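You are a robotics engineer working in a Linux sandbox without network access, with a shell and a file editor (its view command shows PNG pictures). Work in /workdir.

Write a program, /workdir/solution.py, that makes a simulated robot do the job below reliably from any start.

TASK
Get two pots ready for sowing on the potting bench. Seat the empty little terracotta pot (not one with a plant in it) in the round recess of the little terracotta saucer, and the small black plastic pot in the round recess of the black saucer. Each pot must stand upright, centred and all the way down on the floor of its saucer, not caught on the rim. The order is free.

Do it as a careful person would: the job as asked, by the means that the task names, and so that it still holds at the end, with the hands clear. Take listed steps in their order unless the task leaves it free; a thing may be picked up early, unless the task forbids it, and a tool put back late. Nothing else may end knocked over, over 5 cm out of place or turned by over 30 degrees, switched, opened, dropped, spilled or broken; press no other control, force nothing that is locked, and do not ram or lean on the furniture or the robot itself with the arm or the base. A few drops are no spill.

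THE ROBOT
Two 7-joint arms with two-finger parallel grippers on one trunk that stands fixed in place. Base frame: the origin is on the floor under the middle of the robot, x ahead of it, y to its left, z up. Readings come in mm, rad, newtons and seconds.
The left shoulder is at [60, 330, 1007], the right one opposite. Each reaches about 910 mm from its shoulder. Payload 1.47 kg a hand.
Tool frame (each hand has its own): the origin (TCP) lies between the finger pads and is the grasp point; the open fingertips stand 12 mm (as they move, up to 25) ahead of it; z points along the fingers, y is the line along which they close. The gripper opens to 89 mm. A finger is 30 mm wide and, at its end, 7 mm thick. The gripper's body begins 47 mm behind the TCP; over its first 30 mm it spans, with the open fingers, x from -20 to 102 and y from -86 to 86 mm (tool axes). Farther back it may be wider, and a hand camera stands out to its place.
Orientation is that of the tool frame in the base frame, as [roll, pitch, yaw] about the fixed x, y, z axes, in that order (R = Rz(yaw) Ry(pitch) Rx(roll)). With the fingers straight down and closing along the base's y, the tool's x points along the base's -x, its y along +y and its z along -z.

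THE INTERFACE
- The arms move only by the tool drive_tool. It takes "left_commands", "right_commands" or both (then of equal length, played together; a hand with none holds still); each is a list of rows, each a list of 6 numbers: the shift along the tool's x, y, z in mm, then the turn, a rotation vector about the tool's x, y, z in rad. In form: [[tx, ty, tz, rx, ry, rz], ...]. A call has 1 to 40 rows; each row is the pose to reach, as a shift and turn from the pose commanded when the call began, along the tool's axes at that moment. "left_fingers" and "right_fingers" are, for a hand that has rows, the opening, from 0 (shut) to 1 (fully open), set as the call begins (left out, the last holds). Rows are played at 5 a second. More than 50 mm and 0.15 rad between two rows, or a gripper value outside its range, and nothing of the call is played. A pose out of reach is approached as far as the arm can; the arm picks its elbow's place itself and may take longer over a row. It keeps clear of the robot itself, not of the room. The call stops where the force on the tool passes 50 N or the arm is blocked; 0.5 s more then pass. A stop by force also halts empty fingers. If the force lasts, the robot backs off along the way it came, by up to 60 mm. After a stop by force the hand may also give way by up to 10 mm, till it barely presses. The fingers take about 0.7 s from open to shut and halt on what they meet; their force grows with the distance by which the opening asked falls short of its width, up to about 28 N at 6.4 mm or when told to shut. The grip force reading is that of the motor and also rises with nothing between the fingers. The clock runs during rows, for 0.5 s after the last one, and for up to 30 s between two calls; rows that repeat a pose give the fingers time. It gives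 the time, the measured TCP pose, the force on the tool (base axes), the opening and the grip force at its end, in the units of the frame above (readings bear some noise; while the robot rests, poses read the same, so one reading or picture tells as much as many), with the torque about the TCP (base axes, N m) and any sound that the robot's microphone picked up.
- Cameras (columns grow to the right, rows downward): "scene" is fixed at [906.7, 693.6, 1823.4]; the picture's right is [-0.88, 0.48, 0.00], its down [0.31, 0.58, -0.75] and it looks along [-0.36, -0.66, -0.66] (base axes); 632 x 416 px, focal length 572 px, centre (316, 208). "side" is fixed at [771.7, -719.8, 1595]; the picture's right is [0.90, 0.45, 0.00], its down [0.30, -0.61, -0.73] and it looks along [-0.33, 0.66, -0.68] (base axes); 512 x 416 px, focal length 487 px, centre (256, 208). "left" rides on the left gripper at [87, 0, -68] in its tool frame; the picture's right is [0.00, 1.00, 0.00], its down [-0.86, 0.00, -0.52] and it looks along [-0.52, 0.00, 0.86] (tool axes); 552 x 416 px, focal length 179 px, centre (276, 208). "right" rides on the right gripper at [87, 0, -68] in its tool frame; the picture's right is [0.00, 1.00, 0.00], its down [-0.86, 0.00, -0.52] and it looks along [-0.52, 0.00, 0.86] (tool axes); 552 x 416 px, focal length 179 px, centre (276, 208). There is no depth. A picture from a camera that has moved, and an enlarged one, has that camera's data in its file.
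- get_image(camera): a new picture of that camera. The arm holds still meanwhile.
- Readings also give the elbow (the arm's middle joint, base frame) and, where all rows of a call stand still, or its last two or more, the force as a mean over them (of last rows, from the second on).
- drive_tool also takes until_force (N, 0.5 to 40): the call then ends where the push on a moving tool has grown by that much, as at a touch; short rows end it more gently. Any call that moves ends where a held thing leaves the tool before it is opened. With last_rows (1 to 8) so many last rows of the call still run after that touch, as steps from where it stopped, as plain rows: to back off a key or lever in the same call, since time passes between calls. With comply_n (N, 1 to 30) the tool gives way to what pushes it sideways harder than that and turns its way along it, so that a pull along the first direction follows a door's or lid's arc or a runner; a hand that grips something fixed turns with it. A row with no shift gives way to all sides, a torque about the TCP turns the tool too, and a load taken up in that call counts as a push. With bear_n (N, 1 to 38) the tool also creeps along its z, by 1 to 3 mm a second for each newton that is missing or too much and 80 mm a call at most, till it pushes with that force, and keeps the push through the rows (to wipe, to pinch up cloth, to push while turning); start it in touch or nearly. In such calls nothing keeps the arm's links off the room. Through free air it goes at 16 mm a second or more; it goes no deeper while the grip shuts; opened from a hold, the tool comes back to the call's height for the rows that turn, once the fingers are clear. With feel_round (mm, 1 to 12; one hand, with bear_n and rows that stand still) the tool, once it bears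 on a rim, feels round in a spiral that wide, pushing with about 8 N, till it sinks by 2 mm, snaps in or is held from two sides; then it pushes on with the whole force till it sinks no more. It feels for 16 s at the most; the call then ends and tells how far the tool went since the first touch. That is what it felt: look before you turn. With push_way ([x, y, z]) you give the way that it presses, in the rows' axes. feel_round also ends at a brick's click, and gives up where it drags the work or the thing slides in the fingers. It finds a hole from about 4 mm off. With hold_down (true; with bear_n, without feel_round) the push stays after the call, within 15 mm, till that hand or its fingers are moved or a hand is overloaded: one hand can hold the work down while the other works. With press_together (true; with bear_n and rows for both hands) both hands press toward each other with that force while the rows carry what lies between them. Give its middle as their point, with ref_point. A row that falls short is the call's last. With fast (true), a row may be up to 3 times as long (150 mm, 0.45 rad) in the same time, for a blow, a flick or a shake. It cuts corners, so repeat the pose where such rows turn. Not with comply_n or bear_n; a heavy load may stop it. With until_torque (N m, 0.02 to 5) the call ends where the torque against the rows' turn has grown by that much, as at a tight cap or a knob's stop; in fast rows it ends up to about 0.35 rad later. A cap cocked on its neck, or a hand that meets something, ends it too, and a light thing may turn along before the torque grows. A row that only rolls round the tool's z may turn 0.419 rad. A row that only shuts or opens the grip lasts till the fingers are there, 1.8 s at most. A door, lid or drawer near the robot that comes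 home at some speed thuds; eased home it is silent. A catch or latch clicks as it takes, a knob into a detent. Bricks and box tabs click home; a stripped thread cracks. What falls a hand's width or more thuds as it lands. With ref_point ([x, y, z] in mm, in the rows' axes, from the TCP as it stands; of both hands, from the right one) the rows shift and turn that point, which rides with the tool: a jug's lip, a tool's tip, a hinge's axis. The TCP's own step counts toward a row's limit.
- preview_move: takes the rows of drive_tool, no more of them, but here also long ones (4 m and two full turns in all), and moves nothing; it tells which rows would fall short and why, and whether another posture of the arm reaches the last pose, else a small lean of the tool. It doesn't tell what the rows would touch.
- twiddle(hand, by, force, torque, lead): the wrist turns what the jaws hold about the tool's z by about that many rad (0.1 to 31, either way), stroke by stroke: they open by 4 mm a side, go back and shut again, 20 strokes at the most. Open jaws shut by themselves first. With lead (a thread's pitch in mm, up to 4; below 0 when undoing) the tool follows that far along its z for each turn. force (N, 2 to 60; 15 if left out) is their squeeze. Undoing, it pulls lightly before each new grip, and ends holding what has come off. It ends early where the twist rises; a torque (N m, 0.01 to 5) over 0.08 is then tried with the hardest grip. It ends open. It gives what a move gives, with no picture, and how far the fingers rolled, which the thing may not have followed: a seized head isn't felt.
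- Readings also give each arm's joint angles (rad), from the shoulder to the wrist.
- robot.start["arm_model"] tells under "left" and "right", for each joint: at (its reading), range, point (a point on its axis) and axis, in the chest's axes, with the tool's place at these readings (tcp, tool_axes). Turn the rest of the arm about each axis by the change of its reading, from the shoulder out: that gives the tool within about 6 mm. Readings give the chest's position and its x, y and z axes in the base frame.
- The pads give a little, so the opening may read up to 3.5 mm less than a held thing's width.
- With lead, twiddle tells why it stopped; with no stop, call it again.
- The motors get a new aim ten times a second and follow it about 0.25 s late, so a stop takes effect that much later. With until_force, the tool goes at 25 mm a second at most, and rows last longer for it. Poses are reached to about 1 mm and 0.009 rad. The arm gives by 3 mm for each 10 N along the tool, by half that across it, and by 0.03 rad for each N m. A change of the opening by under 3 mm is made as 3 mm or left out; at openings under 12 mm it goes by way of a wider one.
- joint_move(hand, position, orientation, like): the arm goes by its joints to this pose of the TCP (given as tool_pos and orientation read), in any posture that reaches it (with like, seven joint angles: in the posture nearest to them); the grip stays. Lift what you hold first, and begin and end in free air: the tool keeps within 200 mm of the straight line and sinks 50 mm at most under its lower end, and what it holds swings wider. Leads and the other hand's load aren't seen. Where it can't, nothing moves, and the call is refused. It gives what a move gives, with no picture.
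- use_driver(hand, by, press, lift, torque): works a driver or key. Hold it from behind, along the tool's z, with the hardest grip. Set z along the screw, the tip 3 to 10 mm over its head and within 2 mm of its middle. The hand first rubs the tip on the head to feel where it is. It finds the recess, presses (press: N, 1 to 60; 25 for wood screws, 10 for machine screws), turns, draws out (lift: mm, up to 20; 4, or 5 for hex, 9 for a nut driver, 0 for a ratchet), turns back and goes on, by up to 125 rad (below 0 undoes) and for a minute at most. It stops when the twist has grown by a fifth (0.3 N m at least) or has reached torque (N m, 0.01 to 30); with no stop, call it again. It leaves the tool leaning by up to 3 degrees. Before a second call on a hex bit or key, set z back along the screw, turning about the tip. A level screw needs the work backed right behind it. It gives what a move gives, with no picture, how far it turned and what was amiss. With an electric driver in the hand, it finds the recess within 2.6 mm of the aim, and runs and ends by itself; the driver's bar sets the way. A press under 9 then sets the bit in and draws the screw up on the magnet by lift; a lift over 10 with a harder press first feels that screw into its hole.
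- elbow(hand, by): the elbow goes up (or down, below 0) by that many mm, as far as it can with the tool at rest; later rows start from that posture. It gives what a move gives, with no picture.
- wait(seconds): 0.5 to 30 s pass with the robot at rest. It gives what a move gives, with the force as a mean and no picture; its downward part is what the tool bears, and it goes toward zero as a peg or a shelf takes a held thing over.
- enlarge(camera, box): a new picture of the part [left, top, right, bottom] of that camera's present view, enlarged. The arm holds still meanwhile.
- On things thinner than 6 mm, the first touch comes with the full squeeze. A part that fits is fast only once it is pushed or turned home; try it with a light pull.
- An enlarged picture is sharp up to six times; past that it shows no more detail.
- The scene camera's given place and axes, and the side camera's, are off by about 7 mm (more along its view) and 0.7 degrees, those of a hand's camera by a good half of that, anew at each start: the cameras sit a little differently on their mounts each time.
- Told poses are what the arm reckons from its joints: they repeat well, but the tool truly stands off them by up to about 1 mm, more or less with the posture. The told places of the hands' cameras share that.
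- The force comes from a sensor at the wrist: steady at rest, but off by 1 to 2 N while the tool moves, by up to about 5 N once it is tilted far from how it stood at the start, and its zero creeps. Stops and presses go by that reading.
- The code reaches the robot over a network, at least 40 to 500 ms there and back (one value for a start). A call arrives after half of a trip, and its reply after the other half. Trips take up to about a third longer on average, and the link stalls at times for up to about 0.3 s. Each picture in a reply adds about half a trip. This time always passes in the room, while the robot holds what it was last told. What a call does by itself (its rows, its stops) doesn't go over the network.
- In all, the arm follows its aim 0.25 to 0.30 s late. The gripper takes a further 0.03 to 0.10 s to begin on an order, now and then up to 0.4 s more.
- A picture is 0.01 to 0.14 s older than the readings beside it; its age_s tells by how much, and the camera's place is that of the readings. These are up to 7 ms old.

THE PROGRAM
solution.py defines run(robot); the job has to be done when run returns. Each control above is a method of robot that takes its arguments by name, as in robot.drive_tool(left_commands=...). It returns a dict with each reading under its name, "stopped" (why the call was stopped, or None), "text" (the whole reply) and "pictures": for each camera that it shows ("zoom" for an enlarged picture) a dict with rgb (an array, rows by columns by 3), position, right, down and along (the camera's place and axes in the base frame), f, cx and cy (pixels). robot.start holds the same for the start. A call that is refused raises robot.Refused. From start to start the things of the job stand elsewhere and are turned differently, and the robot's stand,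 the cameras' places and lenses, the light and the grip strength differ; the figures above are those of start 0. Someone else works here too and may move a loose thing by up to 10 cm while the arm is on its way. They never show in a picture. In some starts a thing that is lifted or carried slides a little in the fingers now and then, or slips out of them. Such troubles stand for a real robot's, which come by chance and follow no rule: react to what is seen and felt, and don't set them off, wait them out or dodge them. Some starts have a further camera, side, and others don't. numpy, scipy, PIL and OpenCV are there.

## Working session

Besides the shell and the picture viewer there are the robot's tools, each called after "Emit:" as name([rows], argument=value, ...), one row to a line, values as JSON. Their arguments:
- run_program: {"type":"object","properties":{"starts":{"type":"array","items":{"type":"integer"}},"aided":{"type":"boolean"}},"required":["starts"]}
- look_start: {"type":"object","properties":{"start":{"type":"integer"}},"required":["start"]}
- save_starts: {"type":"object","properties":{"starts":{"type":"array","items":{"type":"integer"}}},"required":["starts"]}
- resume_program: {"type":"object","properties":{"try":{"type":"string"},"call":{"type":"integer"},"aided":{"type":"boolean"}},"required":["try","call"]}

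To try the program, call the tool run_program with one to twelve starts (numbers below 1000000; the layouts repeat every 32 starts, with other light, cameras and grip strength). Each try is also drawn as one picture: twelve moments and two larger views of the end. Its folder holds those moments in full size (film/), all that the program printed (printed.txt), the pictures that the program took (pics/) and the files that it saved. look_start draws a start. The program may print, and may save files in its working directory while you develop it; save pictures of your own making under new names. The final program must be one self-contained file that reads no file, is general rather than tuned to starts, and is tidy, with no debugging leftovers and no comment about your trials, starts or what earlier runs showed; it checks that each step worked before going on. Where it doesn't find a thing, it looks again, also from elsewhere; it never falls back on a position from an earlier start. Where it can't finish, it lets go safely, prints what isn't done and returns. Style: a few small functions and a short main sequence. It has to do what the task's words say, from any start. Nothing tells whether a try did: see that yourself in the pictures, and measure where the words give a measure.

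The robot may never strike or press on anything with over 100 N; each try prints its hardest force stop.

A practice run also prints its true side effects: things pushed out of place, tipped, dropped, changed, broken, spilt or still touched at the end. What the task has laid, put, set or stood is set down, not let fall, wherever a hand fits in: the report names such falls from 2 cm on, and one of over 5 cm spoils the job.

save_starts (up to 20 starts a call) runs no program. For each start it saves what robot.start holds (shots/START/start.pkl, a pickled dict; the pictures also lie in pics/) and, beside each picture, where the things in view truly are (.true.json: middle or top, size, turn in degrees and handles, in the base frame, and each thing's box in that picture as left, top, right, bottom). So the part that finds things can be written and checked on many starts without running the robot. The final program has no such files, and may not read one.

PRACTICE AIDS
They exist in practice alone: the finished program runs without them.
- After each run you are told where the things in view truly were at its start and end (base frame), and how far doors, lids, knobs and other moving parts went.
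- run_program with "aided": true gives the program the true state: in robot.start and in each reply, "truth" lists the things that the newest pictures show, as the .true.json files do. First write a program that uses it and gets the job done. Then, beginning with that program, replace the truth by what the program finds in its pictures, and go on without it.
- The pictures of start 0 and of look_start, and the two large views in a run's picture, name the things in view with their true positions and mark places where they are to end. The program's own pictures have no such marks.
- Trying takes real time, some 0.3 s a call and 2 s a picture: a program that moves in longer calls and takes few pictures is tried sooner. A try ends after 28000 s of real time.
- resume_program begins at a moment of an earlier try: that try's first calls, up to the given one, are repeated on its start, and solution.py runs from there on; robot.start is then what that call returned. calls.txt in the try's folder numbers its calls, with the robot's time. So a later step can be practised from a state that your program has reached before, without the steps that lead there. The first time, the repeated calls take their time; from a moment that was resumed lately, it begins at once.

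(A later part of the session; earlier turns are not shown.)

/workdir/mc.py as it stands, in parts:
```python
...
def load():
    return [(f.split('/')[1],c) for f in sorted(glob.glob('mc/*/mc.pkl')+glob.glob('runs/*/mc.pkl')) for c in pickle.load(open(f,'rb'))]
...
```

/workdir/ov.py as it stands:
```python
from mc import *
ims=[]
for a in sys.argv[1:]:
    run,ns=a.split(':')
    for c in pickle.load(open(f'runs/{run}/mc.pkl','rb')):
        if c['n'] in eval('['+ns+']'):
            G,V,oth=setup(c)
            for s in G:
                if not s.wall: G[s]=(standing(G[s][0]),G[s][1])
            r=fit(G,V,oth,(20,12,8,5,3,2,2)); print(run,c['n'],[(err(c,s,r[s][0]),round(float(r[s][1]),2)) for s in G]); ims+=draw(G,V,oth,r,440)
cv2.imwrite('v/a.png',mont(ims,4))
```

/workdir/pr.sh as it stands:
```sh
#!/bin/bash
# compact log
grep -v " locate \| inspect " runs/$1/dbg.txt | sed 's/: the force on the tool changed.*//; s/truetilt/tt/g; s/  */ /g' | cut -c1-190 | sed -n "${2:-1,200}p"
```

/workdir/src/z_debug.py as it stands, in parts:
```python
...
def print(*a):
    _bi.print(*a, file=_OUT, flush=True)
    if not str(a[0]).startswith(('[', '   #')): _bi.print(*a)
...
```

```bash
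cd /workdir && ./pr.sh 015_start162 | cut -c1-180 | sed -n 1,60p | grep -v "clay"; grep -n "^   #" runs/015_start162/dbg.txt | grep -v "as was asked" | grep stopped | cut -c1-400
```

```text
 #11 26.0 right n4 [508.8, 15.0, 973.3] F[0.3, 0.6, 0.7] op12.0 
 #25 41.7 right n15 [565.1, -382.2, 979.3] F[0.2, 0.0, -2.2] op12.0 stopped in row 9 (right hand)
[29] make_plan black pot right direct True cost 1.7 posture [580.3 -1.7] pitch 0
[32] is_seated black pot False off [ -6.8 190.1 -3.8]
[34] measure black pot [698.7 -33.6 880.6] tilt 0.5 ERR [ 0.2 -0.6 0.6] tt 0 0.92
[36] measure black pot [698.4 -33.5 880.5] tilt 0.6 ERR [-0.2 -0.6 0.5] tt 0 0.96
 #38 59.0 right n4 [653.4, -56.6, 970.9] F[-0.2, 0.8, 2.5] op9.2 
[41] measure black pot [696.6 -34.3 912.8] tilt 1.5 ERR [ 0.5 -0.5 -0.2] tt 1 0.97
[44] measure black pot [ 708.7 -223.2 914.3] tilt 1.9 ERR [ 2.3 -0.9 -1.7] tt 1 0.93 | black saucer [ 706. -224. 880.] tilt 0.0 ERR [-0. -1. -0.] tt 0 1.00
[47] measure black pot [ 705.9 -223.5 892.8] tilt 0.1 ERR [ 2. -0.6 -1.2] tt 1 0.92 | black saucer [ 705.9 -223.9 879.9] tilt 0.0 ERR [-0.1 -0.9 -0.1] tt 0 1.00
 #49 70.9 right n15 [656.3, -235.0, 976.9] F[0.2, -0.1, 1.7] op5.2 stopped in row 9 (right hand): the force on the tool passed its limit at 50 N (the readings are from after the ['
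[53] measure black pot [ 699.2 -224.3 884. ] tilt 0.1 ERR [ 0.1 -0.3 -0. ] tt 0 0.90 | black saucer [ 706. -224. 880.] tilt 0.0 ERR [ 0. -1. 0.] tt 0 1.00
[53] is_seated black pot False off [-6.9 -0.3 -0. ]
[53] make_plan black pot right direct True cost -0.0 posture [530.8 -1.7] pitch 0
[57] measure black pot [ 699.4 -224. 883.9] tilt 0.0 ERR [ 0.4 0.1 -0.1] tt 0 0.93 | black saucer [ 706.1 -224. 880.1] tilt 0.0 ERR [ 0.1 -1. 0.1] tt 0 1.00
[57] is_seated black pot False off [-6.7 -0. -0.1]
[59] measure black pot [ 699.9 -224.1 884.6] tilt 0.5 ERR [ 0.5 -0.1 0.6] tt 0 0.89
[61] measure black pot [ 699.3 -224.3 884.5] tilt 0.5 ERR [-0.1 -0.3 0.5] tt 0 0.90
 #63 86.4 right n4 [650.4, -237.0, 973.0] F[-0.1, -0.1, -0.2] op10.4 ['stops so far: 1, the hardest at 50 N']
[66] measure black pot [ 694.8 -223.5 913.4] tilt 1.5 ERR [-3. 0.1 1.4] tt 1 0.95
[69] measure black pot [ 711.4 -224.7 913.8] tilt 1.4 ERR [ 2.2 -0.7 -1.2] tt 0 0.94 | black saucer [ 706.1 -224. 880. ] tilt 0.0 ERR [ 0.1 -1. -0. ] tt 0 1.00
[72] measure black pot [ 706.4 -223.8 893. ] tilt 0.3 ERR [ 2.1 -0.9 -2. ] tt 1 0.96 | black saucer [ 705.9 -223.9 880. ] tilt 0.0 ERR [-0.1 -0.9 -0. ] tt 0 1.00
 #74 96.7 right n15 [656.9, -236.5, 977.0] F[0.3, 0.2, 0.2] op5.2 stopped in row 9 (right hand): the force on the tool passed its limit at 50 N (the readings are from after the ['s
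[78] measure black pot [ 697.8 -225.3 883.9] tilt 0.1 ERR [ 0.8 -0.3 -0.1] tt 0 0.91 | black saucer [ 706.3 -224. 880.1] tilt 0.0 ERR [ 0.3 -1. 0.1] tt 0 0.99
[78] is_seated black pot False off [-8.5 -1.3 -0.1]
[78] make_plan black pot right direct True cost -0.2 posture [529.3 -1.7] pitch 0
[82] measure black pot [ 697.6 -225.2 883.9] tilt 0.1 ERR [ 0.6 -0.1 -0.1] tt 0 0.90 | black saucer [ 706. -224.1 880.1] tilt 0.0 ERR [ 0. -1.1 0.1] tt 0 0.99
[82] is_seated black pot False off [-8.4 -1. -0.1]
[84] measure black pot [ 698. -224.7 884.7] tilt 0.5 ERR [0.6 0.3 0.7] tt 0 0.90
[86] measure black pot [ 697.5 -224.9 884.4] tilt 0.5 ERR [0.1 0.1 0.4] tt 0 0.91
 #88 112.2 right n4 [649.6, -238.3, 972.6] F[0.0, 0.1, 0.0] op10.4 ['stops so far: 2, the hardest at 50 N']
[91] measure black pot [ 692.2 -224.6 914.8] tilt 2.7 ERR [-1.7 0.1 0.8] tt 3 0.93
[94] measure black pot [ 711.3 -225.2 913.7] tilt 1.6 ERR [ 2. -0.4 -1.4] tt 0 0.92 | black saucer [ 706.2 -223.7 879.9] tilt 0.0 ERR [ 0.2 -0.7 -0.1] tt 0 1.00
[97] measure black pot [ 707.2 -222.7 893.1] tilt 0.6 ERR [ 1.8 -0.1 -1.9] tt 1 0.93 | black saucer [ 706. -223.8 880. ] tilt 0.0 ERR [ 0. -0.8 -0. ] tt 0 1.00
 #99 122.9 right n15 [656.1, -237.2, 972.3] F[0.3, -0.1, 0.6] op10.4 stopped in row 11 (right hand)
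[103] measure black pot [ 703.4 -223.9 883.9] tilt 0.0 ERR [ 0.4 -0.8 -0.1] tt 0 0.93 | black saucer [ 705.9 -224. 880.1] tilt 0.0 ERR [-0.1 -1. 0.1] tt 0 1.00
[103] is_seated black pot True off [-2.5 0.1 -0.1]
[112] measure black pot [ 703.1 -224.8 884. ] tilt 0.1 ERR [ 0.1 -1.7 0. ] tt 0 0.89 | black saucer [ 705.2 -225.1 879.9] tilt 0.0 ERR [-0.8 -2.1 -0.1] tt 0 0.99
[112] is_seated black pot True off [-2.2 0.4 0. ]
The black pot is seated in the black saucer.
40:   #49 70.9 right n15 [656.3, -235.0, 976.9] F[0.2, -0.1, 1.7] op5.2 stopped in row 9 (right hand): the force on the tool passed its limit at 50 N (the readings are from after the ['stops so far: 1, the hardest at 50 N']
59:   #74 96.7 right n15 [656.9, -236.5, 977.0] F[0.3, 0.2, 0.2] op5.2 stopped in row 9 (right hand): the force on the tool passed its limit at 50 N (the readings are from after the ['stops so far: 2, the hardest at 50 N']
```

```bash
cd /workdir && python - <<'E'
import pickle
L=pickle.load(open('runs/015_start162/log.pkl','rb'))
for i in (45,48,49,50,73,74,99):
    n,k,r=L[i]; print(i,r['right_tool_pos'],r['right_orientation'],r['right_force'],r['right_wrist_torque'],r['right_opening'],r['right_gripper_force'],r['stopped'] if i in (49,) else '')
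E
python ov.py 015_start162:47,53
```

```text
45 [656.2, -234.3, 986.2] [3.007, 0.004, 1.792] [0.0, 0.1, -1.0] [-0.01, 0.02, -0.01] 9.2 21.8 
48 [656.0, -234.4, 983.7] [3.007, 0.004, 1.792] [0.0, 0.2, -1.1] [-0.03, 0.03, -0.02] 9.2 20.3 
49 [656.3, -235.0, 976.9] [3.002, 0.004, 1.793] [0.2, -0.1, 1.7] [0.11, -0.13, -0.02] 5.2 20.3 stopped in row 9 (right hand): the force on the tool passed its limit at 50 N (the readings are from after the stop); the commanded pose is now the measured one
50 [656.1, -234.9, 976.0] [3.0, 0.004, 1.793] [-0.1, 0.2, -0.2] [-0.03, -0.03, -0.01] 43.9 0.1 
73 [656.6, -236.4, 983.7] [3.004, 0.016, 1.831] [0.2, 0.2, -0.8] [-0.04, 0.06, -0.02] 9.2 20.7 
74 [656.9, -236.5, 977.0] [2.999, 0.015, 1.833] [0.3, 0.2, 0.2] [-0.05, -0.08, -0.02] 5.2 19.5 
99 [656.1, -237.2, 972.3] [2.99, -0.002, 1.839] [0.3, -0.1, 0.6] [0.06, 0.0, -0.02] 10.4 20.8 Traceback (most recent call last):
  File "/workdir/ov.py", line 10, in <module>
    r=fit(G,V,oth,(20,12,8,5,3,2,2)); print(run,c['n'],[(err(c,s,r[s][0]),round(float(r[s][1]),2)) for s in G]); ims+=draw(G,V,oth,r,440)
TypeError: fit() takes from 2 to 3 positional arguments but 4 were given
```

View /workdir/v/a.png

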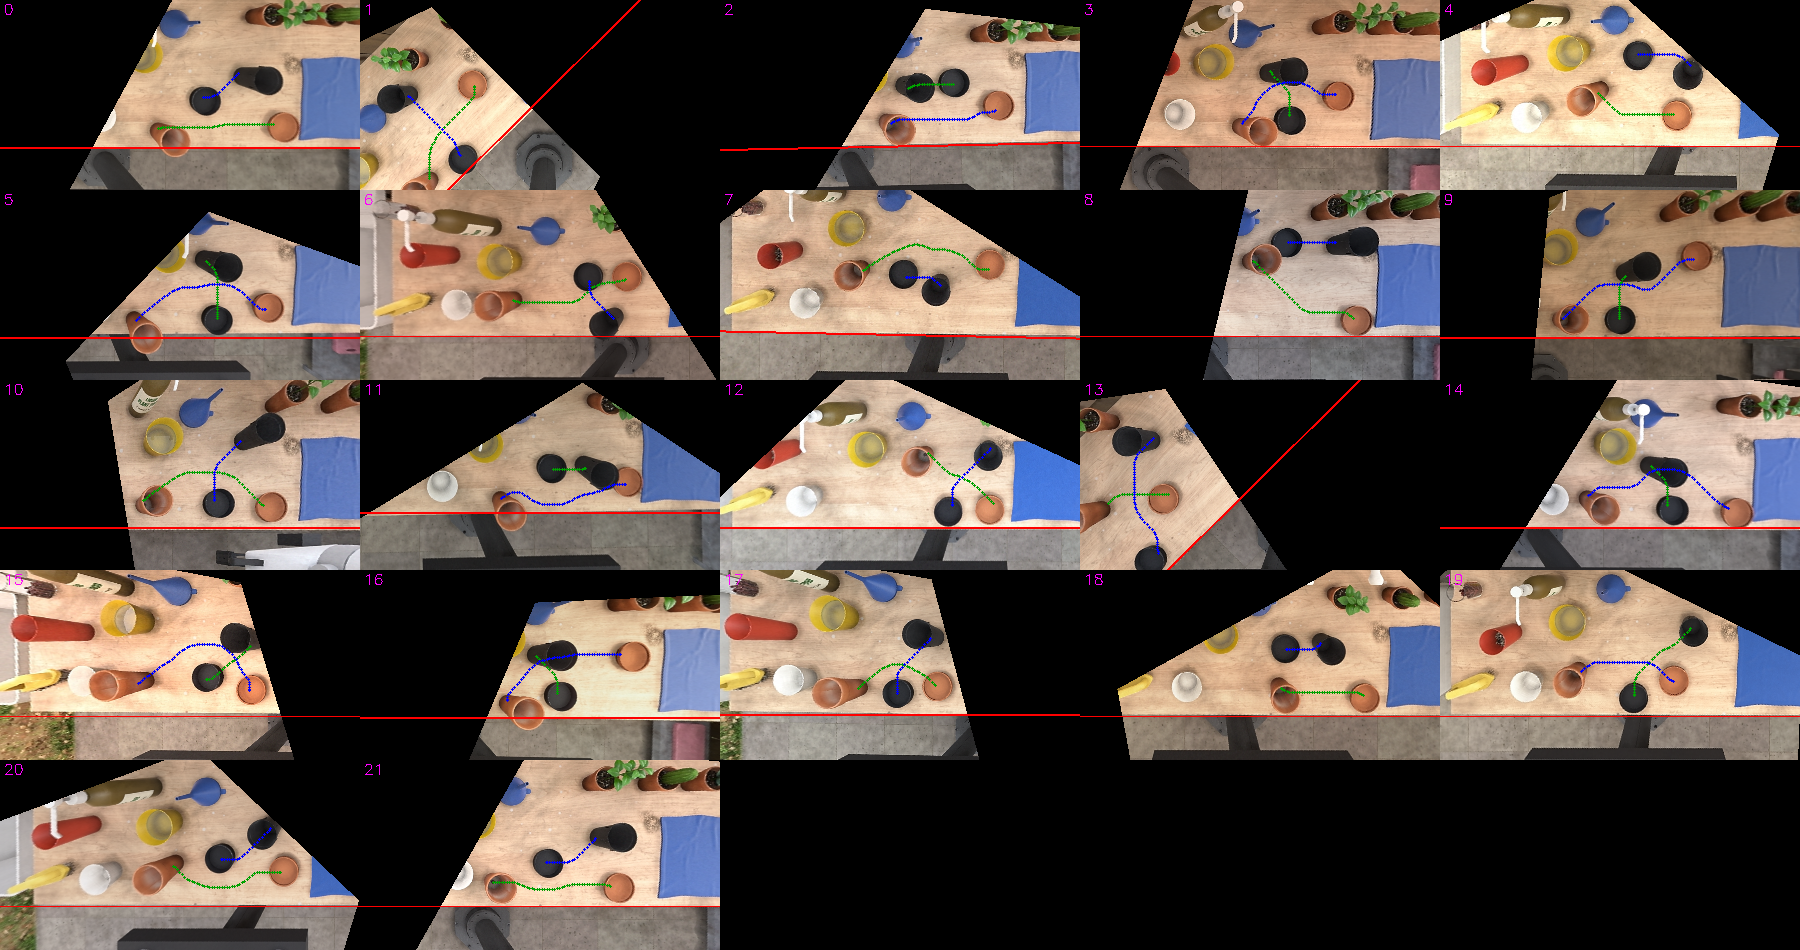

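```bash
cd /workdir && sed -i 's/r=fit(G,V,oth,(20,12,8,5,3,2,2)); print/r=fit(G,V,oth); print/' ov.py && cat > t_depth.py <<'E'
import pickle,glob,numpy as np,sys
from scipy.spatial.transform import Rotation
R=[]
for f in sorted(glob.glob('runs/0[01][0-9]_*/log.pkl')):
    run=f.split('/')[1]
    if run<sys.argv[1] or run[:3] in('012','013'): continue
    L=pickle.load(open(f,'rb')); D=[(i,k,r) for i,(n,k,r) in enumerate(L) if n=='drive_tool']
    for j,(i,k,r) in enumerate(D):
        h='left' if 'left_commands' in k else 'right'
        if k.get(h+'_fingers')==0: pin=r
        if k.get('until_force')==3:
            b=D[j-1][2]; z=r[h+'_tool_pos'][2]
            M=Rotation.from_euler('xyz',r[h+'_orientation']).as_matrix()
            black=pin[h+'_opening']<11
            R.append((black,z-(884 if black else 886),pin[h+'_tool_pos'][2]-880,pin[h+'_opening'],b[h+'_opening'],r[h+'_opening'],np.degrees(np.arcsin(abs(M[2,0]))),pin[h+'_force'][2],run))
for black in (True,False):
    S=sorted(x for x in R if x[0]==black); print('black' if black else 'clay',len(S))
    A=np.array([x[1:8] for x in S])
    for lo in range(76,104,2):
        m=(A[:,0]>=lo)&(A[:,0]<lo+2)
        if m.any(): print(' ',lo,m.sum(),'before',np.percentile(A[m,3],[0,50,100]).round(1),'after',np.percentile(A[m,4],[0,50,100]).round(1),'pitch',np.percentile(A[m,5],[0,50,100]).round(),'pinch z',np.percentile(A[m,1],[0,50,100]).round(1),'Fz',A[m,6].max())
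E
python t_depth.py 009
```

```text
black 82
  84 2 before [ 9.2  9.8 10.4] after [ 9.2  9.8 10.4] pitch [ 1. 15. 30.] pinch z [87.4 88.2 89.1] Fz 0.6
  86 6 before [ 9.6 10.4 10.5] after [ 9.6 10.4 10.5] pitch [0. 0. 0.] pinch z [87.3 88.  88.6] Fz 0.6
  88 29 before [ 8.4 10.3 10.5] after [ 8.4 10.3 10.5] pitch [ 0.  1. 39.] pinch z [87.9 88.8 94. ] Fz 0.5
  90 19 before [ 8.4  9.2 10.3] after [ 8.4  9.2 10.3] pitch [ 0. 19. 50.] pinch z [88.3 89.1 95.1] Fz 3.1
  92 11 before [4.8 9.1 9.5] after [4.8 8.4 9.5] pitch [ 0. 20. 44.] pinch z [88.6 89.8 94.6] Fz 3.1
  94 11 before [5.3 9.1 9.9] after [5.3 9.1 9.9] pitch [ 1. 42. 50.] pinch z [88.5 93.8 95.2] Fz 1.1
  96 3 before [8.7 9.5 9.9] after [8.7 9.5 9.9] pitch [41. 42. 43.] pinch z [94.5 94.6 95.4] Fz 0.1
  100 1 before [5.2 5.2 5.2] after [5.2 5.2 5.2] pitch [0. 0. 0.] pinch z [88.7 88.7 88.7] Fz 0.2
clay 63
  90 1 before [12. 12. 12.] after [12. 12. 12.] pitch [1. 1. 1.] pinch z [93.5 93.5 93.5] Fz 0.7
  92 20 before [11.2 11.6 14.4] after [11.2 11.6 14.4] pitch [ 0.  0. 49.] pinch z [92.3 93.7 94.2] Fz 2.0
  94 19 before [11.5 11.6 13.3] after [11.1 11.6 13.3] pitch [ 0.  1. 27.] pinch z [ 92.7  94.1 100.2] Fz 2.1
  96 4 before [11.7 12.2 12.8] after [11.7 12.2 12.8] pitch [ 1. 13. 25.] pinch z [93.2 93.8 94.4] Fz 1.1
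  98 14 before [11.  12.  12.2] after [11.  12.  12.2] pitch [ 0.  1. 26.] pinch z [92.7 94.1 95.4] Fz 2.7
  100 2 before [11.1 11.1 11.2] after [11.1 11.1 11.2] pitch [0. 0. 0.] pinch z [93.2 93.6 93.9] Fz 0.7
```

```bash
cd /workdir && cat build.sh && cat src/c_task.py
```

```text
#!/bin/bash
# build.sh [final|debug|noside] ["fault list"]
cd /workdir; cat src/a_vision.py src/b_robot.py src/c_task.py > core.py
cp core.py solution.py
if [ "$1" != final ]; then cat src/z_debug.py >> solution.py; [ "$1" = noside ] && echo "_NOSIDE = True" >> solution.py || echo "_NOSIDE = False" >> solution.py; fi
if [ -n "$2" ]; then cat src/y_fault.py >> solution.py; echo "_FAULTS = $2" >> solution.py; fi


# ---------------------------------------------------------------- finding the things

def grid(low, high, step):
    x, y = np.mgrid[low[0]:high[0]:step, low[1]:high[1]:step]
    return np.dstack([x, y, np.full(x.shape, BENCH)])


def likely_spots(cell, shape):
    """The few spots on the whole bench where the views together speak most for a thing."""
    spots, others = grid(*WORKSPACE, 6), [] if shape.wall else cell.others(shape)
    evidence = np.zeros(spots.shape[:2])
    for view in cell.views.values():
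        score = matches(shape, spots.reshape(-1, 3), view, others).reshape(evidence.shape)
        evidence += ndimage.maximum_filter(score, 5) - UNSURE + 0.1 * score
    for _ in range(3):
        if evidence.max() > 0.15:
            best = spots.reshape(-1, 3)[evidence.argmax()]
            evidence[norm(spots - best, axis=2) < 50] = 0
            yield frame(best)


def sight(cell, shape, near, view):
    """The pose that one view gives for a thing that stands about there, and the share confirmed."""
    others, spots = cell.others(shape), grid(near[:2, 3] - 36, near[:2, 3] + 37, 3).reshape(-1, 3)
    for saucer in JOBS.values():
        if shape.wall and saucer in cell.where and apart(near, cell.where[saucer]) < 30:
            spots[:, 2] += saucer.floor
    scores = matches(shape, spots, view, others)
    guess = frame(spots[scores.argmax()])
    if scores.max() < UNSURE + 0.05:
        return guess, np.nan if scores.mean() > UNSURE / 2 else 0.0
    if shape.wall and view.shows_plant(shape, guess):
        return guess, np.nan
    pose, share = fit({shape: (guess, STANDING)}, [view], others)[shape]
    if shape.wall and share < 0.85:
        leaning, better = fit({shape: (guess, LOOSE)}, [view], others)[shape]
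        if 0.08 < tilt_of(leaning) < 0.4 and 0 < leaning[2, 3] - BENCH < 30 and better > max(share + 0.1, 0.8):
            return leaning, better
    return pose, share


def locate(cell, shape, near):
    """Place a thing that stands about there, if the views agree on it; sharper views count more.
    Returns the pose that each confirming camera gives."""
    sights = {camera: sight(cell, shape, near, view) for camera, view in cell.views.items()}
    distance = {camera: norm(view.eye - near[:3, 3]) for camera, view in cell.views.items()}
    votes = [(share - 0.5) * (cell.views[camera].f / distance[camera]) ** 2 for camera, (_, share) in sights.items()]
    seen = {camera: pose for camera, (pose, share) in sights.items() if share >= CONFIRMED}
    if not seen or np.nansum(votes) < 0:
        return {}
    cell.where[shape] = seen[min(seen, key=distance.get)]
    return seen


def survey(cell, shapes):
    """Look for things in the newest views: where they were, else anywhere. Returns those not found."""
    return [shape for shape in shapes if not any(
        locate(cell, shape, near) for near in chain([cell.where[shape]] if shape in cell.where else [],
                                                    likely_spots(cell, shape)))]


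def find_things(cell, shapes):
    """Survey the bench, and look from elsewhere while one of the things is missing. Returns whether all are found."""
    missing = survey(cell, shapes)
    for (ahead, out), arm in product(((440, -200), (440, 120)), cell.arms):
        if missing:
            for other in cell.arms:
                other.park()
            arm.travel(arm.pointing(arm.shoulder + [ahead, out * np.sign(arm.shoulder[1]), 150], -UP))
            cell.refresh(*cell.arms)
            missing = survey(cell, missing)
    for shape in missing:
        print(f"The {shape.name} was not found.")
        cell.where.pop(shape, None)
    return not missing


def measure(cell, slacks, views):
    """Refine where a pot and its saucer are from several views at once. Returns the shares confirmed."""
    cell.where |= {shape: standing(cell.where[shape]) for shape in slacks if not shape.wall}
    found = fit({shape: (cell.where[shape], slack) for shape, slack in slacks.items()}, views, cell.others(*slacks))
    cell.where |= {shape: pose for shape, (pose, share) in found.items() if share >= FOLLOWED}
    return {shape: share for shape, (_, share) in found.items()}


# ---------------------------------------------------------------- planning

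@dataclass
class Plan:
    arm: Arm
    grip: np.ndarray            # the tool in the pot's frame, at the wall that the pot's x points to
    pick: np.ndarray            # the tool's pose at the pick
    cost: float
    halfway: np.ndarray = None  # where the other arm takes over, if this one can't go all the way


def grip_on(pot, pitch, flipped):
    """A pinch on the pot's wall, with the fingers along the wall and pitched about their closing line."""
    radius, height, slope = pot.wall
    down_the_wall = frame([radius, 0, height], [0, np.pi + slope, 0])
    return down_the_wall @ frame(turn=UP * (np.pi / 2 if flipped else -np.pi / 2)) @ frame(turn=[0, pitch, 0])


def hover(tool):
    return tool @ frame(-HOVER * UP)


def strain(arm, tool):
    """How awkward a tool pose is for the arm; 100 or more is out of reach."""
    stretch, roll = arm.posture(tool)
    spare = arm.length - stretch
    return (2 * ramp(spare, 130, 15) ** 2 + 4 * ramp(stretch, 340, 200) + 2 * ramp(abs(roll), 1.7, 2.4)
            + 100 * (spare < 15 or abs(roll) > 2.4))


def crowding(cell, pot, tool):
    """How near the hand comes to the bench, the other pot or anything else at a tool pose."""
    points = apply(tool, HAND_POINTS)
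    cost = 0.15 * (~cell.is_clear(points)).sum() + 100 * (points[:, 2].min() < BENCH + 15)
    for other in JOBS:
        if other is not pot and other in cell.where:
            local = apply(inv(cell.where[other]), points)
            gap = np.maximum(norm(local[:, :2], axis=1) - 55, local[:, 2] - other.height).min()
            cost += 8 * ramp(gap, 35, 0) ** 2
    return cost


def best_side(cell, arm, pot, pose, grip):
    """The cost and the tool pose of the best way round a pot at this pose, for this arm and grip."""
    options = []
    for azimuth in np.linspace(0, 2 * np.pi, 24, endpoint=False):
        tool = pose @ frame(turn=azimuth * UP) @ grip
        cost = max(strain(arm, t) for t in (tool, hover(tool), frame(NEAR * UP) @ tool))
        if cost < 100:
            outward = (pose[:3, 3] - arm.shoulder) / norm(pose[:3, 3] - arm.shoulder)
            cost += crowding(cell, pot, tool) + 0.02 * (tool[:3, 3] - pose[:3, 3]) @ outward + 1
        options.append((cost, tool))
    return min(options, key=lambda option: option[0])


def lift_needed(where, pot, spots):
    """How high the pot's foot has to be carried at these spots: low, unless the other pot is there."""
    lift = np.full(spots.shape[:-1], CARRY)
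    for other in JOBS:
        if other is not pot and other in where:
            distance = norm(spots[..., :2] - apply(where[other], UP * other.height / 2)[:2], axis=-1)
            lift += other.height * ramp(distance, 132, 118)
    return lift


def route(cell, where, pot, goal, arm=None):
    """The cost and the spots of the best way for the pot: over bare bench, off its edge and round other things."""
    spots = grid(*WORKSPACE, 10)
    ends = [norm(spots[..., :2] - pose[:2, 3], axis=2) for pose in (where[pot], goal)]
    clear = ndimage.binary_closing(cell.is_clear(spots)) | (np.minimum(*ends) < 70)
    toll = 1 + 8 * ramp(10 * ndimage.distance_transform_edt(clear), 85, 20) ** 2
    toll += 40 * ramp(cell.inset(spots), 90, 10) ** 3
    toll += 0.4 * (ndimage.maximum_filter(lift_needed(where, pot, spots), 3) - CARRY)
    if arm:
        farthest = max(norm(pose[:2, 3] - arm.shoulder[:2]) for pose in (where[pot], goal))
        toll += 20 * ramp(norm(spots[..., :2] - arm.shoulder[:2], axis=2) - max(farthest, 680), 5, 30)
    toll[[0, -1]] = toll[:, [0, -1]] = 1e4
    toll, width = toll.ravel(), spots.shape[1]
    steps = {1: 1.0, width: 1.0, width - 1: 2 ** 0.5, width + 1: 2 ** 0.5}
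    graph = sparse.diags([5 * size * (toll[k:] + toll[:-k]) for k, size in steps.items()], list(steps))
    cost, onward = dijkstra(graph.tocsr(), directed=False, indices=ends[1].argmin(), return_predecessors=True)
    cells = [ends[0].argmin()]
    while onward[cells[-1]] >= 0:
        cells.append(onward[cells[-1]])
    return cost[cells[0]], ndimage.uniform_filter1d(spots.reshape(-1, 3)[cells], 5, axis=0, mode="nearest")


def plan_grip(cell, pot, start, goal):
    """The best arm and pinch for taking the pot from one pose to another."""
    plans = []
    for arm in cell.arms:
        spots = route(cell, cell.where | {pot: start}, pot, goal, arm)[1]
        farthest = frame(spots[norm(spots - arm.shoulder, axis=1).argmax()])
        for pitch, flipped in product((0, -0.2, 0.25, 0.5, 0.7, 0.85), (False, True)):
            grip = grip_on(pot, pitch, flipped)
            swivelled = grip_on(pot, pitch - np.clip(pitch / 3, 0, 0.15), flipped)  # the pinch takes up some pitch
            cost, pick = best_side(cell, arm, pot, start, grip)
            cost += best_side(cell, arm, pot, goal, swivelled)[0] + 5 * abs(pitch) + 8 * max(-pitch, 0)
            cost += 10 * (best_side(cell, arm, pot, farthest, swivelled)[0] >= 100)
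            cost += 0.15 * abs(arm.posture(pick)[1] - arm.roll()) + 0.001 * apart(arm.pose, pick)
            plans.append(Plan(arm, grip, pick, cost))
    return min(plans, key=lambda plan: plan.cost)


def seat_of(cell, pot):
    """The pose of the pot when it stands in its saucer."""
    return standing(cell.where[JOBS[pot]], JOBS[pot].floor)


def free_spot(cell, pot, spots, *places):
    """Of these spots, a bare one that is clear of the other things and as near to all the places as can be."""
    cost = np.max([norm(spots - place, axis=1) for place in places], axis=0) + 2000 * ramp(cell.inset(spots), 80, 20)
    cost += 500 * np.mean(~cell.is_clear(spots[:, None] + lathe((20, 0), (50, 0))), axis=1)
    for shape, pose in cell.where.items():
        if shape is not pot:
            cost += 1000 * ramp(norm(spots - pose[:3, 3], axis=1), 135, 100)
    return frame(spots[cost.argmin()])


def make_plan(cell, pot):
    """Straight into the saucer if one arm reaches both, else to a place where the other arm takes over."""
    start, seat = cell.where[pot], seat_of(cell, pot)
    plan = plan_grip(cell, pot, start, seat)
    if plan.cost >= 100:
        halfway = free_spot(cell, pot, route(cell, cell.where, pot, seat)[1], *(arm.shoulder for arm in cell.arms))
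        plan = plan_grip(cell, pot, start, halfway)
        plan.halfway = halfway
        if max(plan.cost, plan_grip(cell, pot, halfway, seat).cost) >= 100:
            raise Setback(f"the {pot.name} or its saucer is out of reach")
    return plan


def next_pot(cell, pots):
    """The pot to move first so that both have a clear way."""
    def order_cost(first):
        where, total = dict(cell.where), 0.0
        for pot in sorted(pots, key=lambda other: other is not first):
            total += route(cell, where, pot, seat_of(cell, pot))[0]
            where[pot] = seat_of(cell, pot)
        return total
    return min(pots, key=order_cost)


# ---------------------------------------------------------------- the steps

def approach(cell, pot):
    """Hold a hand over the pot and measure it; plan anew if anything has been moved meanwhile."""
    for _ in range(4):
        before, plan = dict(cell.where), make_plan(cell, pot)
        for arm in cell.arms:
            if arm is not plan.arm:
                arm.park()
        plan.arm.travel(hover(plan.pick))
        cell.refresh(plan.arm)
        seen = locate(cell, pot, before[pot])
        if plan.arm.side in seen:
            cell.align(seen, plan.arm.side)
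            survey(cell, [shape for shape in THINGS if shape is not pot])
            if all(apart(cell.where[shape], pose) < 30 for shape, pose in before.items()):
                return plan
        elif survey(cell, [pot]):
            break
    raise Setback(f"the {pot.name} could not be measured")


def is_seated(cell, pot, views, tolerance):
    """Whether these views and close-ups show the pot upright and centred on its saucer's floor."""
    if apart(cell.where[pot], seat_of(cell, pot)) > 12 or tilt_of(cell.where[pot]) > 0.1:
        return False
    cell.where[pot] = standing(cell.where[pot], JOBS[pot].floor)
    shares = measure(cell, {pot: STANDING, JOBS[pot]: STANDING}, views + cell.close_ups(pot))
    refuted = any(share < FOLLOWED for share in shares.values())
    return not refuted and apart(cell.where[pot], seat_of(cell, pot)) < tolerance


def pinch_pose(pot_pose, grip, tool):
    """The tool pose that makes this grip on the pot at the side nearest to the given tool pose."""
    x, y, _ = apply(inv(pot_pose), tool[:3, 3])
    return pot_pose @ frame(turn=np.arctan2(y, x) * UP) @ grip


def inspect(cell, arm, saucer=None):
    """Measure how the pot sits in the hand, and the saucer below it. Returns False if that is gone."""
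    pot = arm.pot
    cell.where[pot] = arm.pose @ arm.held
    slacks = {pot: LOOSE, saucer: STANDING} if saucer else {pot: LOOSE}
    shares = measure(cell, slacks, [arm.look(), *cell.close_ups(pot)])
    if not (arm.holds() and shares[pot] >= FOLLOWED):
        raise Setback(f"the {pot.name} is no longer firmly in the hand")
    arm.held = inv(arm.pose) @ cell.where[pot]
    return not shares.get(saucer, 1.0) < FOLLOWED


def pick_up(cell, pot, plan):
    """Close in on the pot's wall, looking again above the rim and astride it; pinch it and lift it."""
    arm, tool = plan.arm, pinch_pose(cell.where[pot], plan.grip, plan.pick)
    for height in (NEAR, 0):
        arm.move(frame(height * UP) @ tool, step=10, opening=AJAR, until_force=4)
        if not measure(cell, {pot: (5, 2, 0.01)}, [arm.look()])[pot] >= FOLLOWED:
            raise Setback(f"the {pot.name} is not in front of the fingers")
        tool = pinch_pose(cell.where[pot], plan.grip, tool)
    arm.move(tool)
    arm.set_fingers(0)
    arm.pot, arm.held = pot, inv(arm.pose) @ cell.where[pot]
    if not arm.holds():
        raise Setback(f"the fingers missed the {pot.name}")
    arm.move(frame((BENCH + CARRY - cell.where[pot][2, 3]) * UP) @ arm.pose, step=10)
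    inspect(cell, arm)


def upright(pose, position, turn=0.0, part=1.0):
    """The pot's pose put at a position and, by this part, straightened and turned about the vertical."""
    axis = np.cross(pose[:3, 2], UP)
    result = frame(turn=part * turn * UP) @ frame(turn=part * tilt_of(pose) * axis / max(norm(axis), 1e-9)) @ pose
    result[:3, 3] = position
    return result


def carry(cell, arm, goal):
    """Take the held pot, low over the bench, to above the goal."""
    pot, start, grip = arm.pot, arm.pose @ arm.held, inv(arm.held)
    cell.where[pot], end = start, upright(start, goal[:3, 3])
    spots, turn = np.array([start[:3, 3], goal[:3, 3]]), 0.0
    if apart(start, goal) > 40:
        cost, place = best_side(cell, arm, pot, end, grip)
        if cost >= 100:
            raise Setback(f"the place for the {pot.name} is out of this arm's reach")
        bearing = np.unwrap([np.arctan2(*(pose[1::-1, 3] - arm.shoulder[1::-1])) for pose in (arm.pose, place)])
        about = bearing[1] - bearing[0] + arm.roll() - arm.posture(place)[1]
        turn = np.unwrap([about, turn_of(place @ arm.held @ inv(end))[2]])[1]
        spots = np.insert(spots, 1, route(cell, cell.where, pot, goal, arm)[1][2:-2], axis=0)
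    spots[:, 2] = BENCH + lift_needed(cell.where, pot, spots)
    parts = np.arange(1, len(spots) + 1) / len(spots)
    arm.move(*(upright(start, spot, turn, part) @ grip for spot, part in zip(spots, parts)), step=22)


def line_up(cell, arm):
    """Bring the held pot above its saucer, following that if it has been moved."""
    pot, saucer = arm.pot, JOBS[arm.pot]
    for _ in range(5):
        carry(cell, arm, seat_of(cell, pot))
        if not inspect(cell, arm, saucer):
            cell.refresh(arm)
            if survey(cell, [saucer]):
                break
        elif apart(cell.where[pot], seat_of(cell, pot)) < 6:
            return
    raise Setback(f"the {pot.name} could not be lined up with its saucer")


def hold_above(arm, goal, height):
    arm.move(upright(arm.pose @ arm.held, goal[:3, 3] + height * UP) @ inv(arm.held), step=8, until_force=5)


def touch_down(arm, depth):
    """Lower the hand slowly until what it holds bears on something. Returns whether it did."""
    start = arm.pose
    return arm.play([frame(-down * UP) @ start for down in np.arange(1, depth, 1.2)], until_force=3) is not None


def set_down(cell, arm, goal):
    """Stand the held pot on the goal and draw the fingers out."""
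    hold_above(arm, goal, 6)
    touched = touch_down(arm, 18)
    cell.where[arm.pot] = arm.pose @ arm.held
    if not touched or cell.where[arm.pot][2, 3] > goal[2, 3] + 7:
        raise Setback(f"the {arm.pot.name} did not come down where it should")
    arm.set_fingers(AJAR)
    arm.move(hover(arm.pose), step=15)


def put_in_saucer(cell, arm):
    """Line the held pot up, measure it once more inside the saucer's rim and set it down."""
    line_up(cell, arm)
    hold_above(arm, seat_of(cell, arm.pot), 9)
    inspect(cell, arm, JOBS[arm.pot])
    set_down(cell, arm, seat_of(cell, arm.pot))


def put_on_bench(cell, arm, spot):
    carry(cell, arm, spot)
    inspect(cell, arm)
    set_down(cell, arm, spot)


def seat(cell, pot):
    """Move the pot until it is seen to stand centred in its saucer."""
    for tolerance in np.linspace(CENTRED, 2 * CENTRED, 5):
        plan = approach(cell, pot)
        if is_seated(cell, pot, [cell.views[plan.arm.side]], tolerance):
            return
        pick_up(cell, pot, plan)
        if plan.halfway is None:
            put_in_saucer(cell, plan.arm)
        else:
            put_on_bench(cell, plan.arm, plan.halfway)
        if is_seated(cell, pot, [plan.arm.look()], tolerance):
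            return
    raise Setback(f"the {pot.name} is not centred yet")


def let_go(cell, arm):
    """Stand a held pot on a free spot nearby or, failing that, where it is. Then back the fingers away."""
    arm.play([arm.pose])
    if arm.holds():
        with suppress(Setback):
            inspect(cell, arm)
            near = 0.9 * cell.where[arm.pot][:3, 3] + 0.1 * arm.shoulder
            spots = grid(near - 200, near + 200, 10).reshape(-1, 3)
            put_on_bench(cell, arm, free_spot(cell, arm.pot, spots, near))
    if arm.holds():
        touch_down(arm, max((arm.pose @ arm.held)[2, 3] - BENCH, 0) + 20)
    arm.set_fingers(AJAR)
    arm.play(glide([arm.pose, hover(arm.pose)], 15))


def withdraw(cell):
    """Let go, draw the hands back and take a fresh look."""
    for arm in cell.arms:
        with suppress(Setback, cell.robot.Refused):
            if arm.opening < OPEN - 5:
                let_go(cell, arm)
            arm.park()
    cell.refresh(*cell.arms)


def run(robot):
    cell, todo, tries, in_vain = Cell(robot), list(JOBS), dict.fromkeys(JOBS, 0), 0
    for _ in range(ROUNDS):
        try:
            in_vain += not find_things(cell, [*todo, *(JOBS[pot] for pot in todo)])
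            while ready := [pot for pot in todo if pot in cell.where and JOBS[pot] in cell.where]:
                pot = next_pot(cell, [pot for pot in ready if tries[pot] < 3] or ready)
                tries[pot] += 1
                seat(cell, pot)
                todo.remove(pot)
        except (Setback, robot.Refused) as trouble:
            print("Looking again:", trouble)
        withdraw(cell)
        views = [cell.views[arm.side] for arm in cell.arms]
        todo = [pot for pot in JOBS if pot in todo or not is_seated(cell, pot, views, 2 * CENTRED)]
        if not todo or in_vain == SEARCHES:
            break
    for pot, saucer in JOBS.items():
        print(f"The {pot.name} is {'NOT ' if pot in todo else ''}seated in the {saucer.name}.")
```

```bash
cd /workdir && cat src/b_robot.py
```

```text
# ---------------------------------------------------------------- the robot

def glide(poses, step):
    """Rows along the poses, at most step mm apart, that start and end gently."""
    moves = [inv(a) @ b for a, b in zip(poses, poses[1:])]
    run = np.r_[0, np.cumsum([max(norm(m[:3, 3]) / step, norm(turn_of(m)) / 0.11, 1e-6) for m in moves])]
    count = int(run[-1]) + 3
    pace = np.minimum(np.minimum(np.arange(1, count + 1), np.arange(count, 0, -1)), 3)
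    rows = []
    for at in np.cumsum(pace) / pace.sum() * run[-1]:
        k = min(np.searchsorted(run, at), len(moves)) - 1
        part = (at - run[k]) / (run[k + 1] - run[k])
        rows.append(poses[k] @ frame(part * moves[k][:3, 3], part * turn_of(moves[k])))
    return rows + rows[-1:]


def take_picture(robot, camera):
    return robot.get_image(camera=camera)["pictures"][camera]


class Arm:
    def __init__(self, robot, side):
        self.robot, self.side = robot, side
        start = robot.start
        model = start["arm_model"][side]
        joint, tool_axes = np.array(model["point"]), np.array(model["tool_axes"])
        wrist = tool_axes @ (joint[5] - model["tcp"])
        self.shoulder = start["chest position"] + joint[1] @ start["chest axes"]
        self.length = norm(joint[3] - joint[1]) + norm(joint[5] - joint[3])
        self.wrist_back, self.wrist_aside = -wrist[2], norm(wrist[:2])
        self.roll_sign = np.sign(tool_axes[2] @ model["axis"][6])
        self.camera_errors = [(np.zeros(3), 1e-6)]
        self.pot, self.held = None, np.eye(4)   # the pot last pinched, and its pose in the tool frame
        self.read(start)

    def read(self, readings):
        turn = Rotation.from_euler("xyz", readings[self.side + "_orientation"])
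        self.pose = frame(readings[self.side + "_tool_pos"], turn.as_rotvec())
        self.opening = readings[self.side + "_opening"]
        self.elbow = np.array(readings[self.side + "_elbow"])
        self.last_joint = readings[self.side + "_joint angles"][6]

    def pointing(self, position, way, roll=0.0):
        """The tool pose with its fingers along way; at roll 0 its x points away from the shoulder."""
        z = way / norm(way)
        y = np.cross(z, position - self.shoulder)
        y /= norm(y)
        pose = frame(position)
        pose[:3, :3] = np.c_[np.cross(y, z), y, z]
        return pose @ frame(turn=roll * UP)

    def posture(self, pose):
        """The shoulder-to-wrist distance and the wrist roll that a tool pose takes."""
        plain = self.pointing(pose[:3, 3], pose[:3, 2])
        wrist = apply(plain, np.array([-self.wrist_aside, 0, -self.wrist_back]))
        return norm(wrist - self.shoulder), np.arctan2(pose[:3, 0] @ plain[:3, 1], pose[:3, 0] @ plain[:3, 0])

    def roll(self):
        return np.unwrap([self.roll_sign * self.last_joint, self.posture(self.pose)[1]])[1]

    def body(self):
        """Blocks round the whole arm, for what it hides from the fixed cameras."""
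        cube = slab(((-50, 50), (-50, 50), -50), ((-50, 50), (-50, 50), 50))
        joints = [self.shoulder, self.elbow, apply(self.pose, -self.wrist_back * UP), apply(self.pose, -100 * UP)]
        return [np.r_[a + cube, b + cube] for a, b in zip(joints, joints[1:])] + self.hand()

    def hand(self):
        return [apply(self.pose, part) for part in hand_parts(self.opening)]

    def play(self, poses, opening=None, **options):
        """Drive through the poses, one a row. Returns why the arm stopped early, or None."""
        if opening is not None:
            options[self.side + "_fingers"] = opening / OPEN
        for first in range(0, len(poses), 40):
            moves = [inv(self.pose) @ pose for pose in poses[first:first + 40]]
            options[self.side + "_commands"] = [np.r_[m[:3, 3], turn_of(m)].round(4).tolist() for m in moves]
            reply = self.robot.drive_tool(**options)
            self.read(reply)
            if reply["stopped"]:
                return reply["stopped"]
        return None

    def move(self, *poses, step=35, **options):
        """Go through the poses, and check that the last one was reached."""
        stopped = self.play(glide([self.pose, *poses], step), **options)
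        short = inv(self.pose) @ poses[-1]
        if stopped or norm(short[:3, 3]) > 6 or norm(turn_of(short)) > 0.06:
            raise Setback(f"the {self.side} arm did not get there: {stopped or 'out of reach'}")

    def set_fingers(self, opening):
        self.play([self.pose] * 4, opening)

    def holds(self):
        """Whether the fingers have halted on a pot's wall."""
        return 3 < self.opening < AJAR - 15

    def travel(self, goal):
        """Take the empty hand to a pose through the air, rolling the wrist within its range."""
        start, rolls = self.pose, (self.roll(), self.posture(goal)[1])
        arch = min(0.25 * apart(start, goal) + 25 * abs(rolls[1] - rolls[0]), 70)
        poses = []
        for t in np.linspace(0, 1, 13)[1:]:
            mix = (1 - t) * start + t * goal
            pose = self.pointing(mix[:3, 3], mix[:3, 2], (1 - t) * rolls[0] + t * rolls[1])
            spare = np.clip(self.length - 25 - self.posture(pose)[0], 0, arch)
            lift = min(spare * np.sqrt(abs(np.sin(np.pi * t))), max(CRUISE - pose[2, 3], 0))
            poses.append(frame(lift * UP) @ pose)
        self.move(*poses, opening=OPEN)

    def park(self):
        """Draw the hand back to its own side, from where its camera overlooks the bench."""
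        side = np.sign(self.shoulder[1])
        goal = self.pointing(self.shoulder + [250, 170 * side, 200], np.array([0.2, -0.2 * side, -1]), -1.6 * side)
        if norm(self.pose[:3, 3] - goal[:3, 3]) > 30:
            self.travel(goal)

    def view(self, picture):
        """The hand camera's picture, corrected for how the camera sits, which the open fingers show."""
        pose = self.pose
        if self.opening > OPEN - 1.5:
            knuckles = apply(pose, slab(((-30, -15), (-200, 200), 0), ((-30, -15), (-200, 200), -60)))
            seen, share = fit({FINGERTIPS: (pose, (6, 6, 1e-4))}, [View(picture)], [knuckles])[FINGERTIPS]
            self.camera_errors.append(((inv(pose) @ seen)[:3, 3], np.nan_to_num(share) ** 12))
        errors, weights = zip(*self.camera_errors)
        return View(picture, -pose[:3, :3] @ np.average(errors, axis=0, weights=weights), self.hand())

    def look(self):
        return self.view(take_picture(self.robot, self.side))


class Cell:
    """The arms, the newest view of each camera, and where the things were last seen."""

    def __init__(self, robot):
        self.robot, pictures = robot, robot.start["pictures"]
        self.arms = [Arm(robot, "left"), Arm(robot, "right")]
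        self.where = {}
        self.shifts = {camera: np.zeros(3) for camera in ("scene", "side") if camera in pictures}
        self.views = {camera: self.fixed_view(camera, pictures[camera]) for camera in self.shifts}
        self.views |= {arm.side: arm.view(pictures[arm.side]) for arm in self.arms}
        self.first_views = list(self.views.values())
        self.inward, self.edge = bench_edge(self.first_views)

    def fixed_view(self, camera, picture):
        return View(picture, self.shifts[camera], [part for arm in self.arms for part in arm.body()])

    def refresh(self, *arms):
        """New views from the fixed cameras and from these hands."""
        self.views = {camera: self.fixed_view(camera, take_picture(self.robot, camera)) for camera in self.shifts}
        self.views |= {arm.side: arm.look() for arm in arms}

    def align(self, seen, camera):
        """Correct the fixed cameras' places by one thing's poses as seen by them and by this camera."""
        for fixed in self.shifts.keys() & seen.keys():
            error = seen[camera][:3, 3] - seen[fixed][:3, 3]
            self.shifts[fixed] += error
            self.views[fixed].eye += error

    def close_ups(self, pot):
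        """Enlarged views of a pot from the fixed cameras that have it in their picture."""
        middle, views = apply(self.where[pot], 40 * UP), []
        for camera in self.shifts:
            view = self.views[camera]
            pixel, size = view.project(middle), view.hand.shape[::-1]
            half = 125 * view.f / norm(middle - view.eye)
            if np.all((pixel > 0) & (pixel < size)):
                box = np.clip([pixel - half, pixel + half], 0, size).astype(int).ravel().tolist()
                picture = self.robot.enlarge(camera=camera, box=box)["pictures"]["zoom"]
                views.append(self.fixed_view(camera, picture))
        return views

    def others(self, *shapes):
        """The parts of the other things that may hide these or blend with them."""
        return [part for other, pose in self.where.items() for part in other.at(pose)
                if other not in shapes and (other.wall or other.colour == shapes[0].colour)]

    def is_clear(self, points):
        """Whether some view shows only the bare bench or the floor through each of the points."""
        return np.any([sample(view.bare, view.project(points)) > 0.5
                       for view in (*self.first_views, *self.views.values())], axis=0)

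    def inset(self, points):
        """How far inside the bench's edge the points lie."""
        return points @ self.inward - self.edge
```

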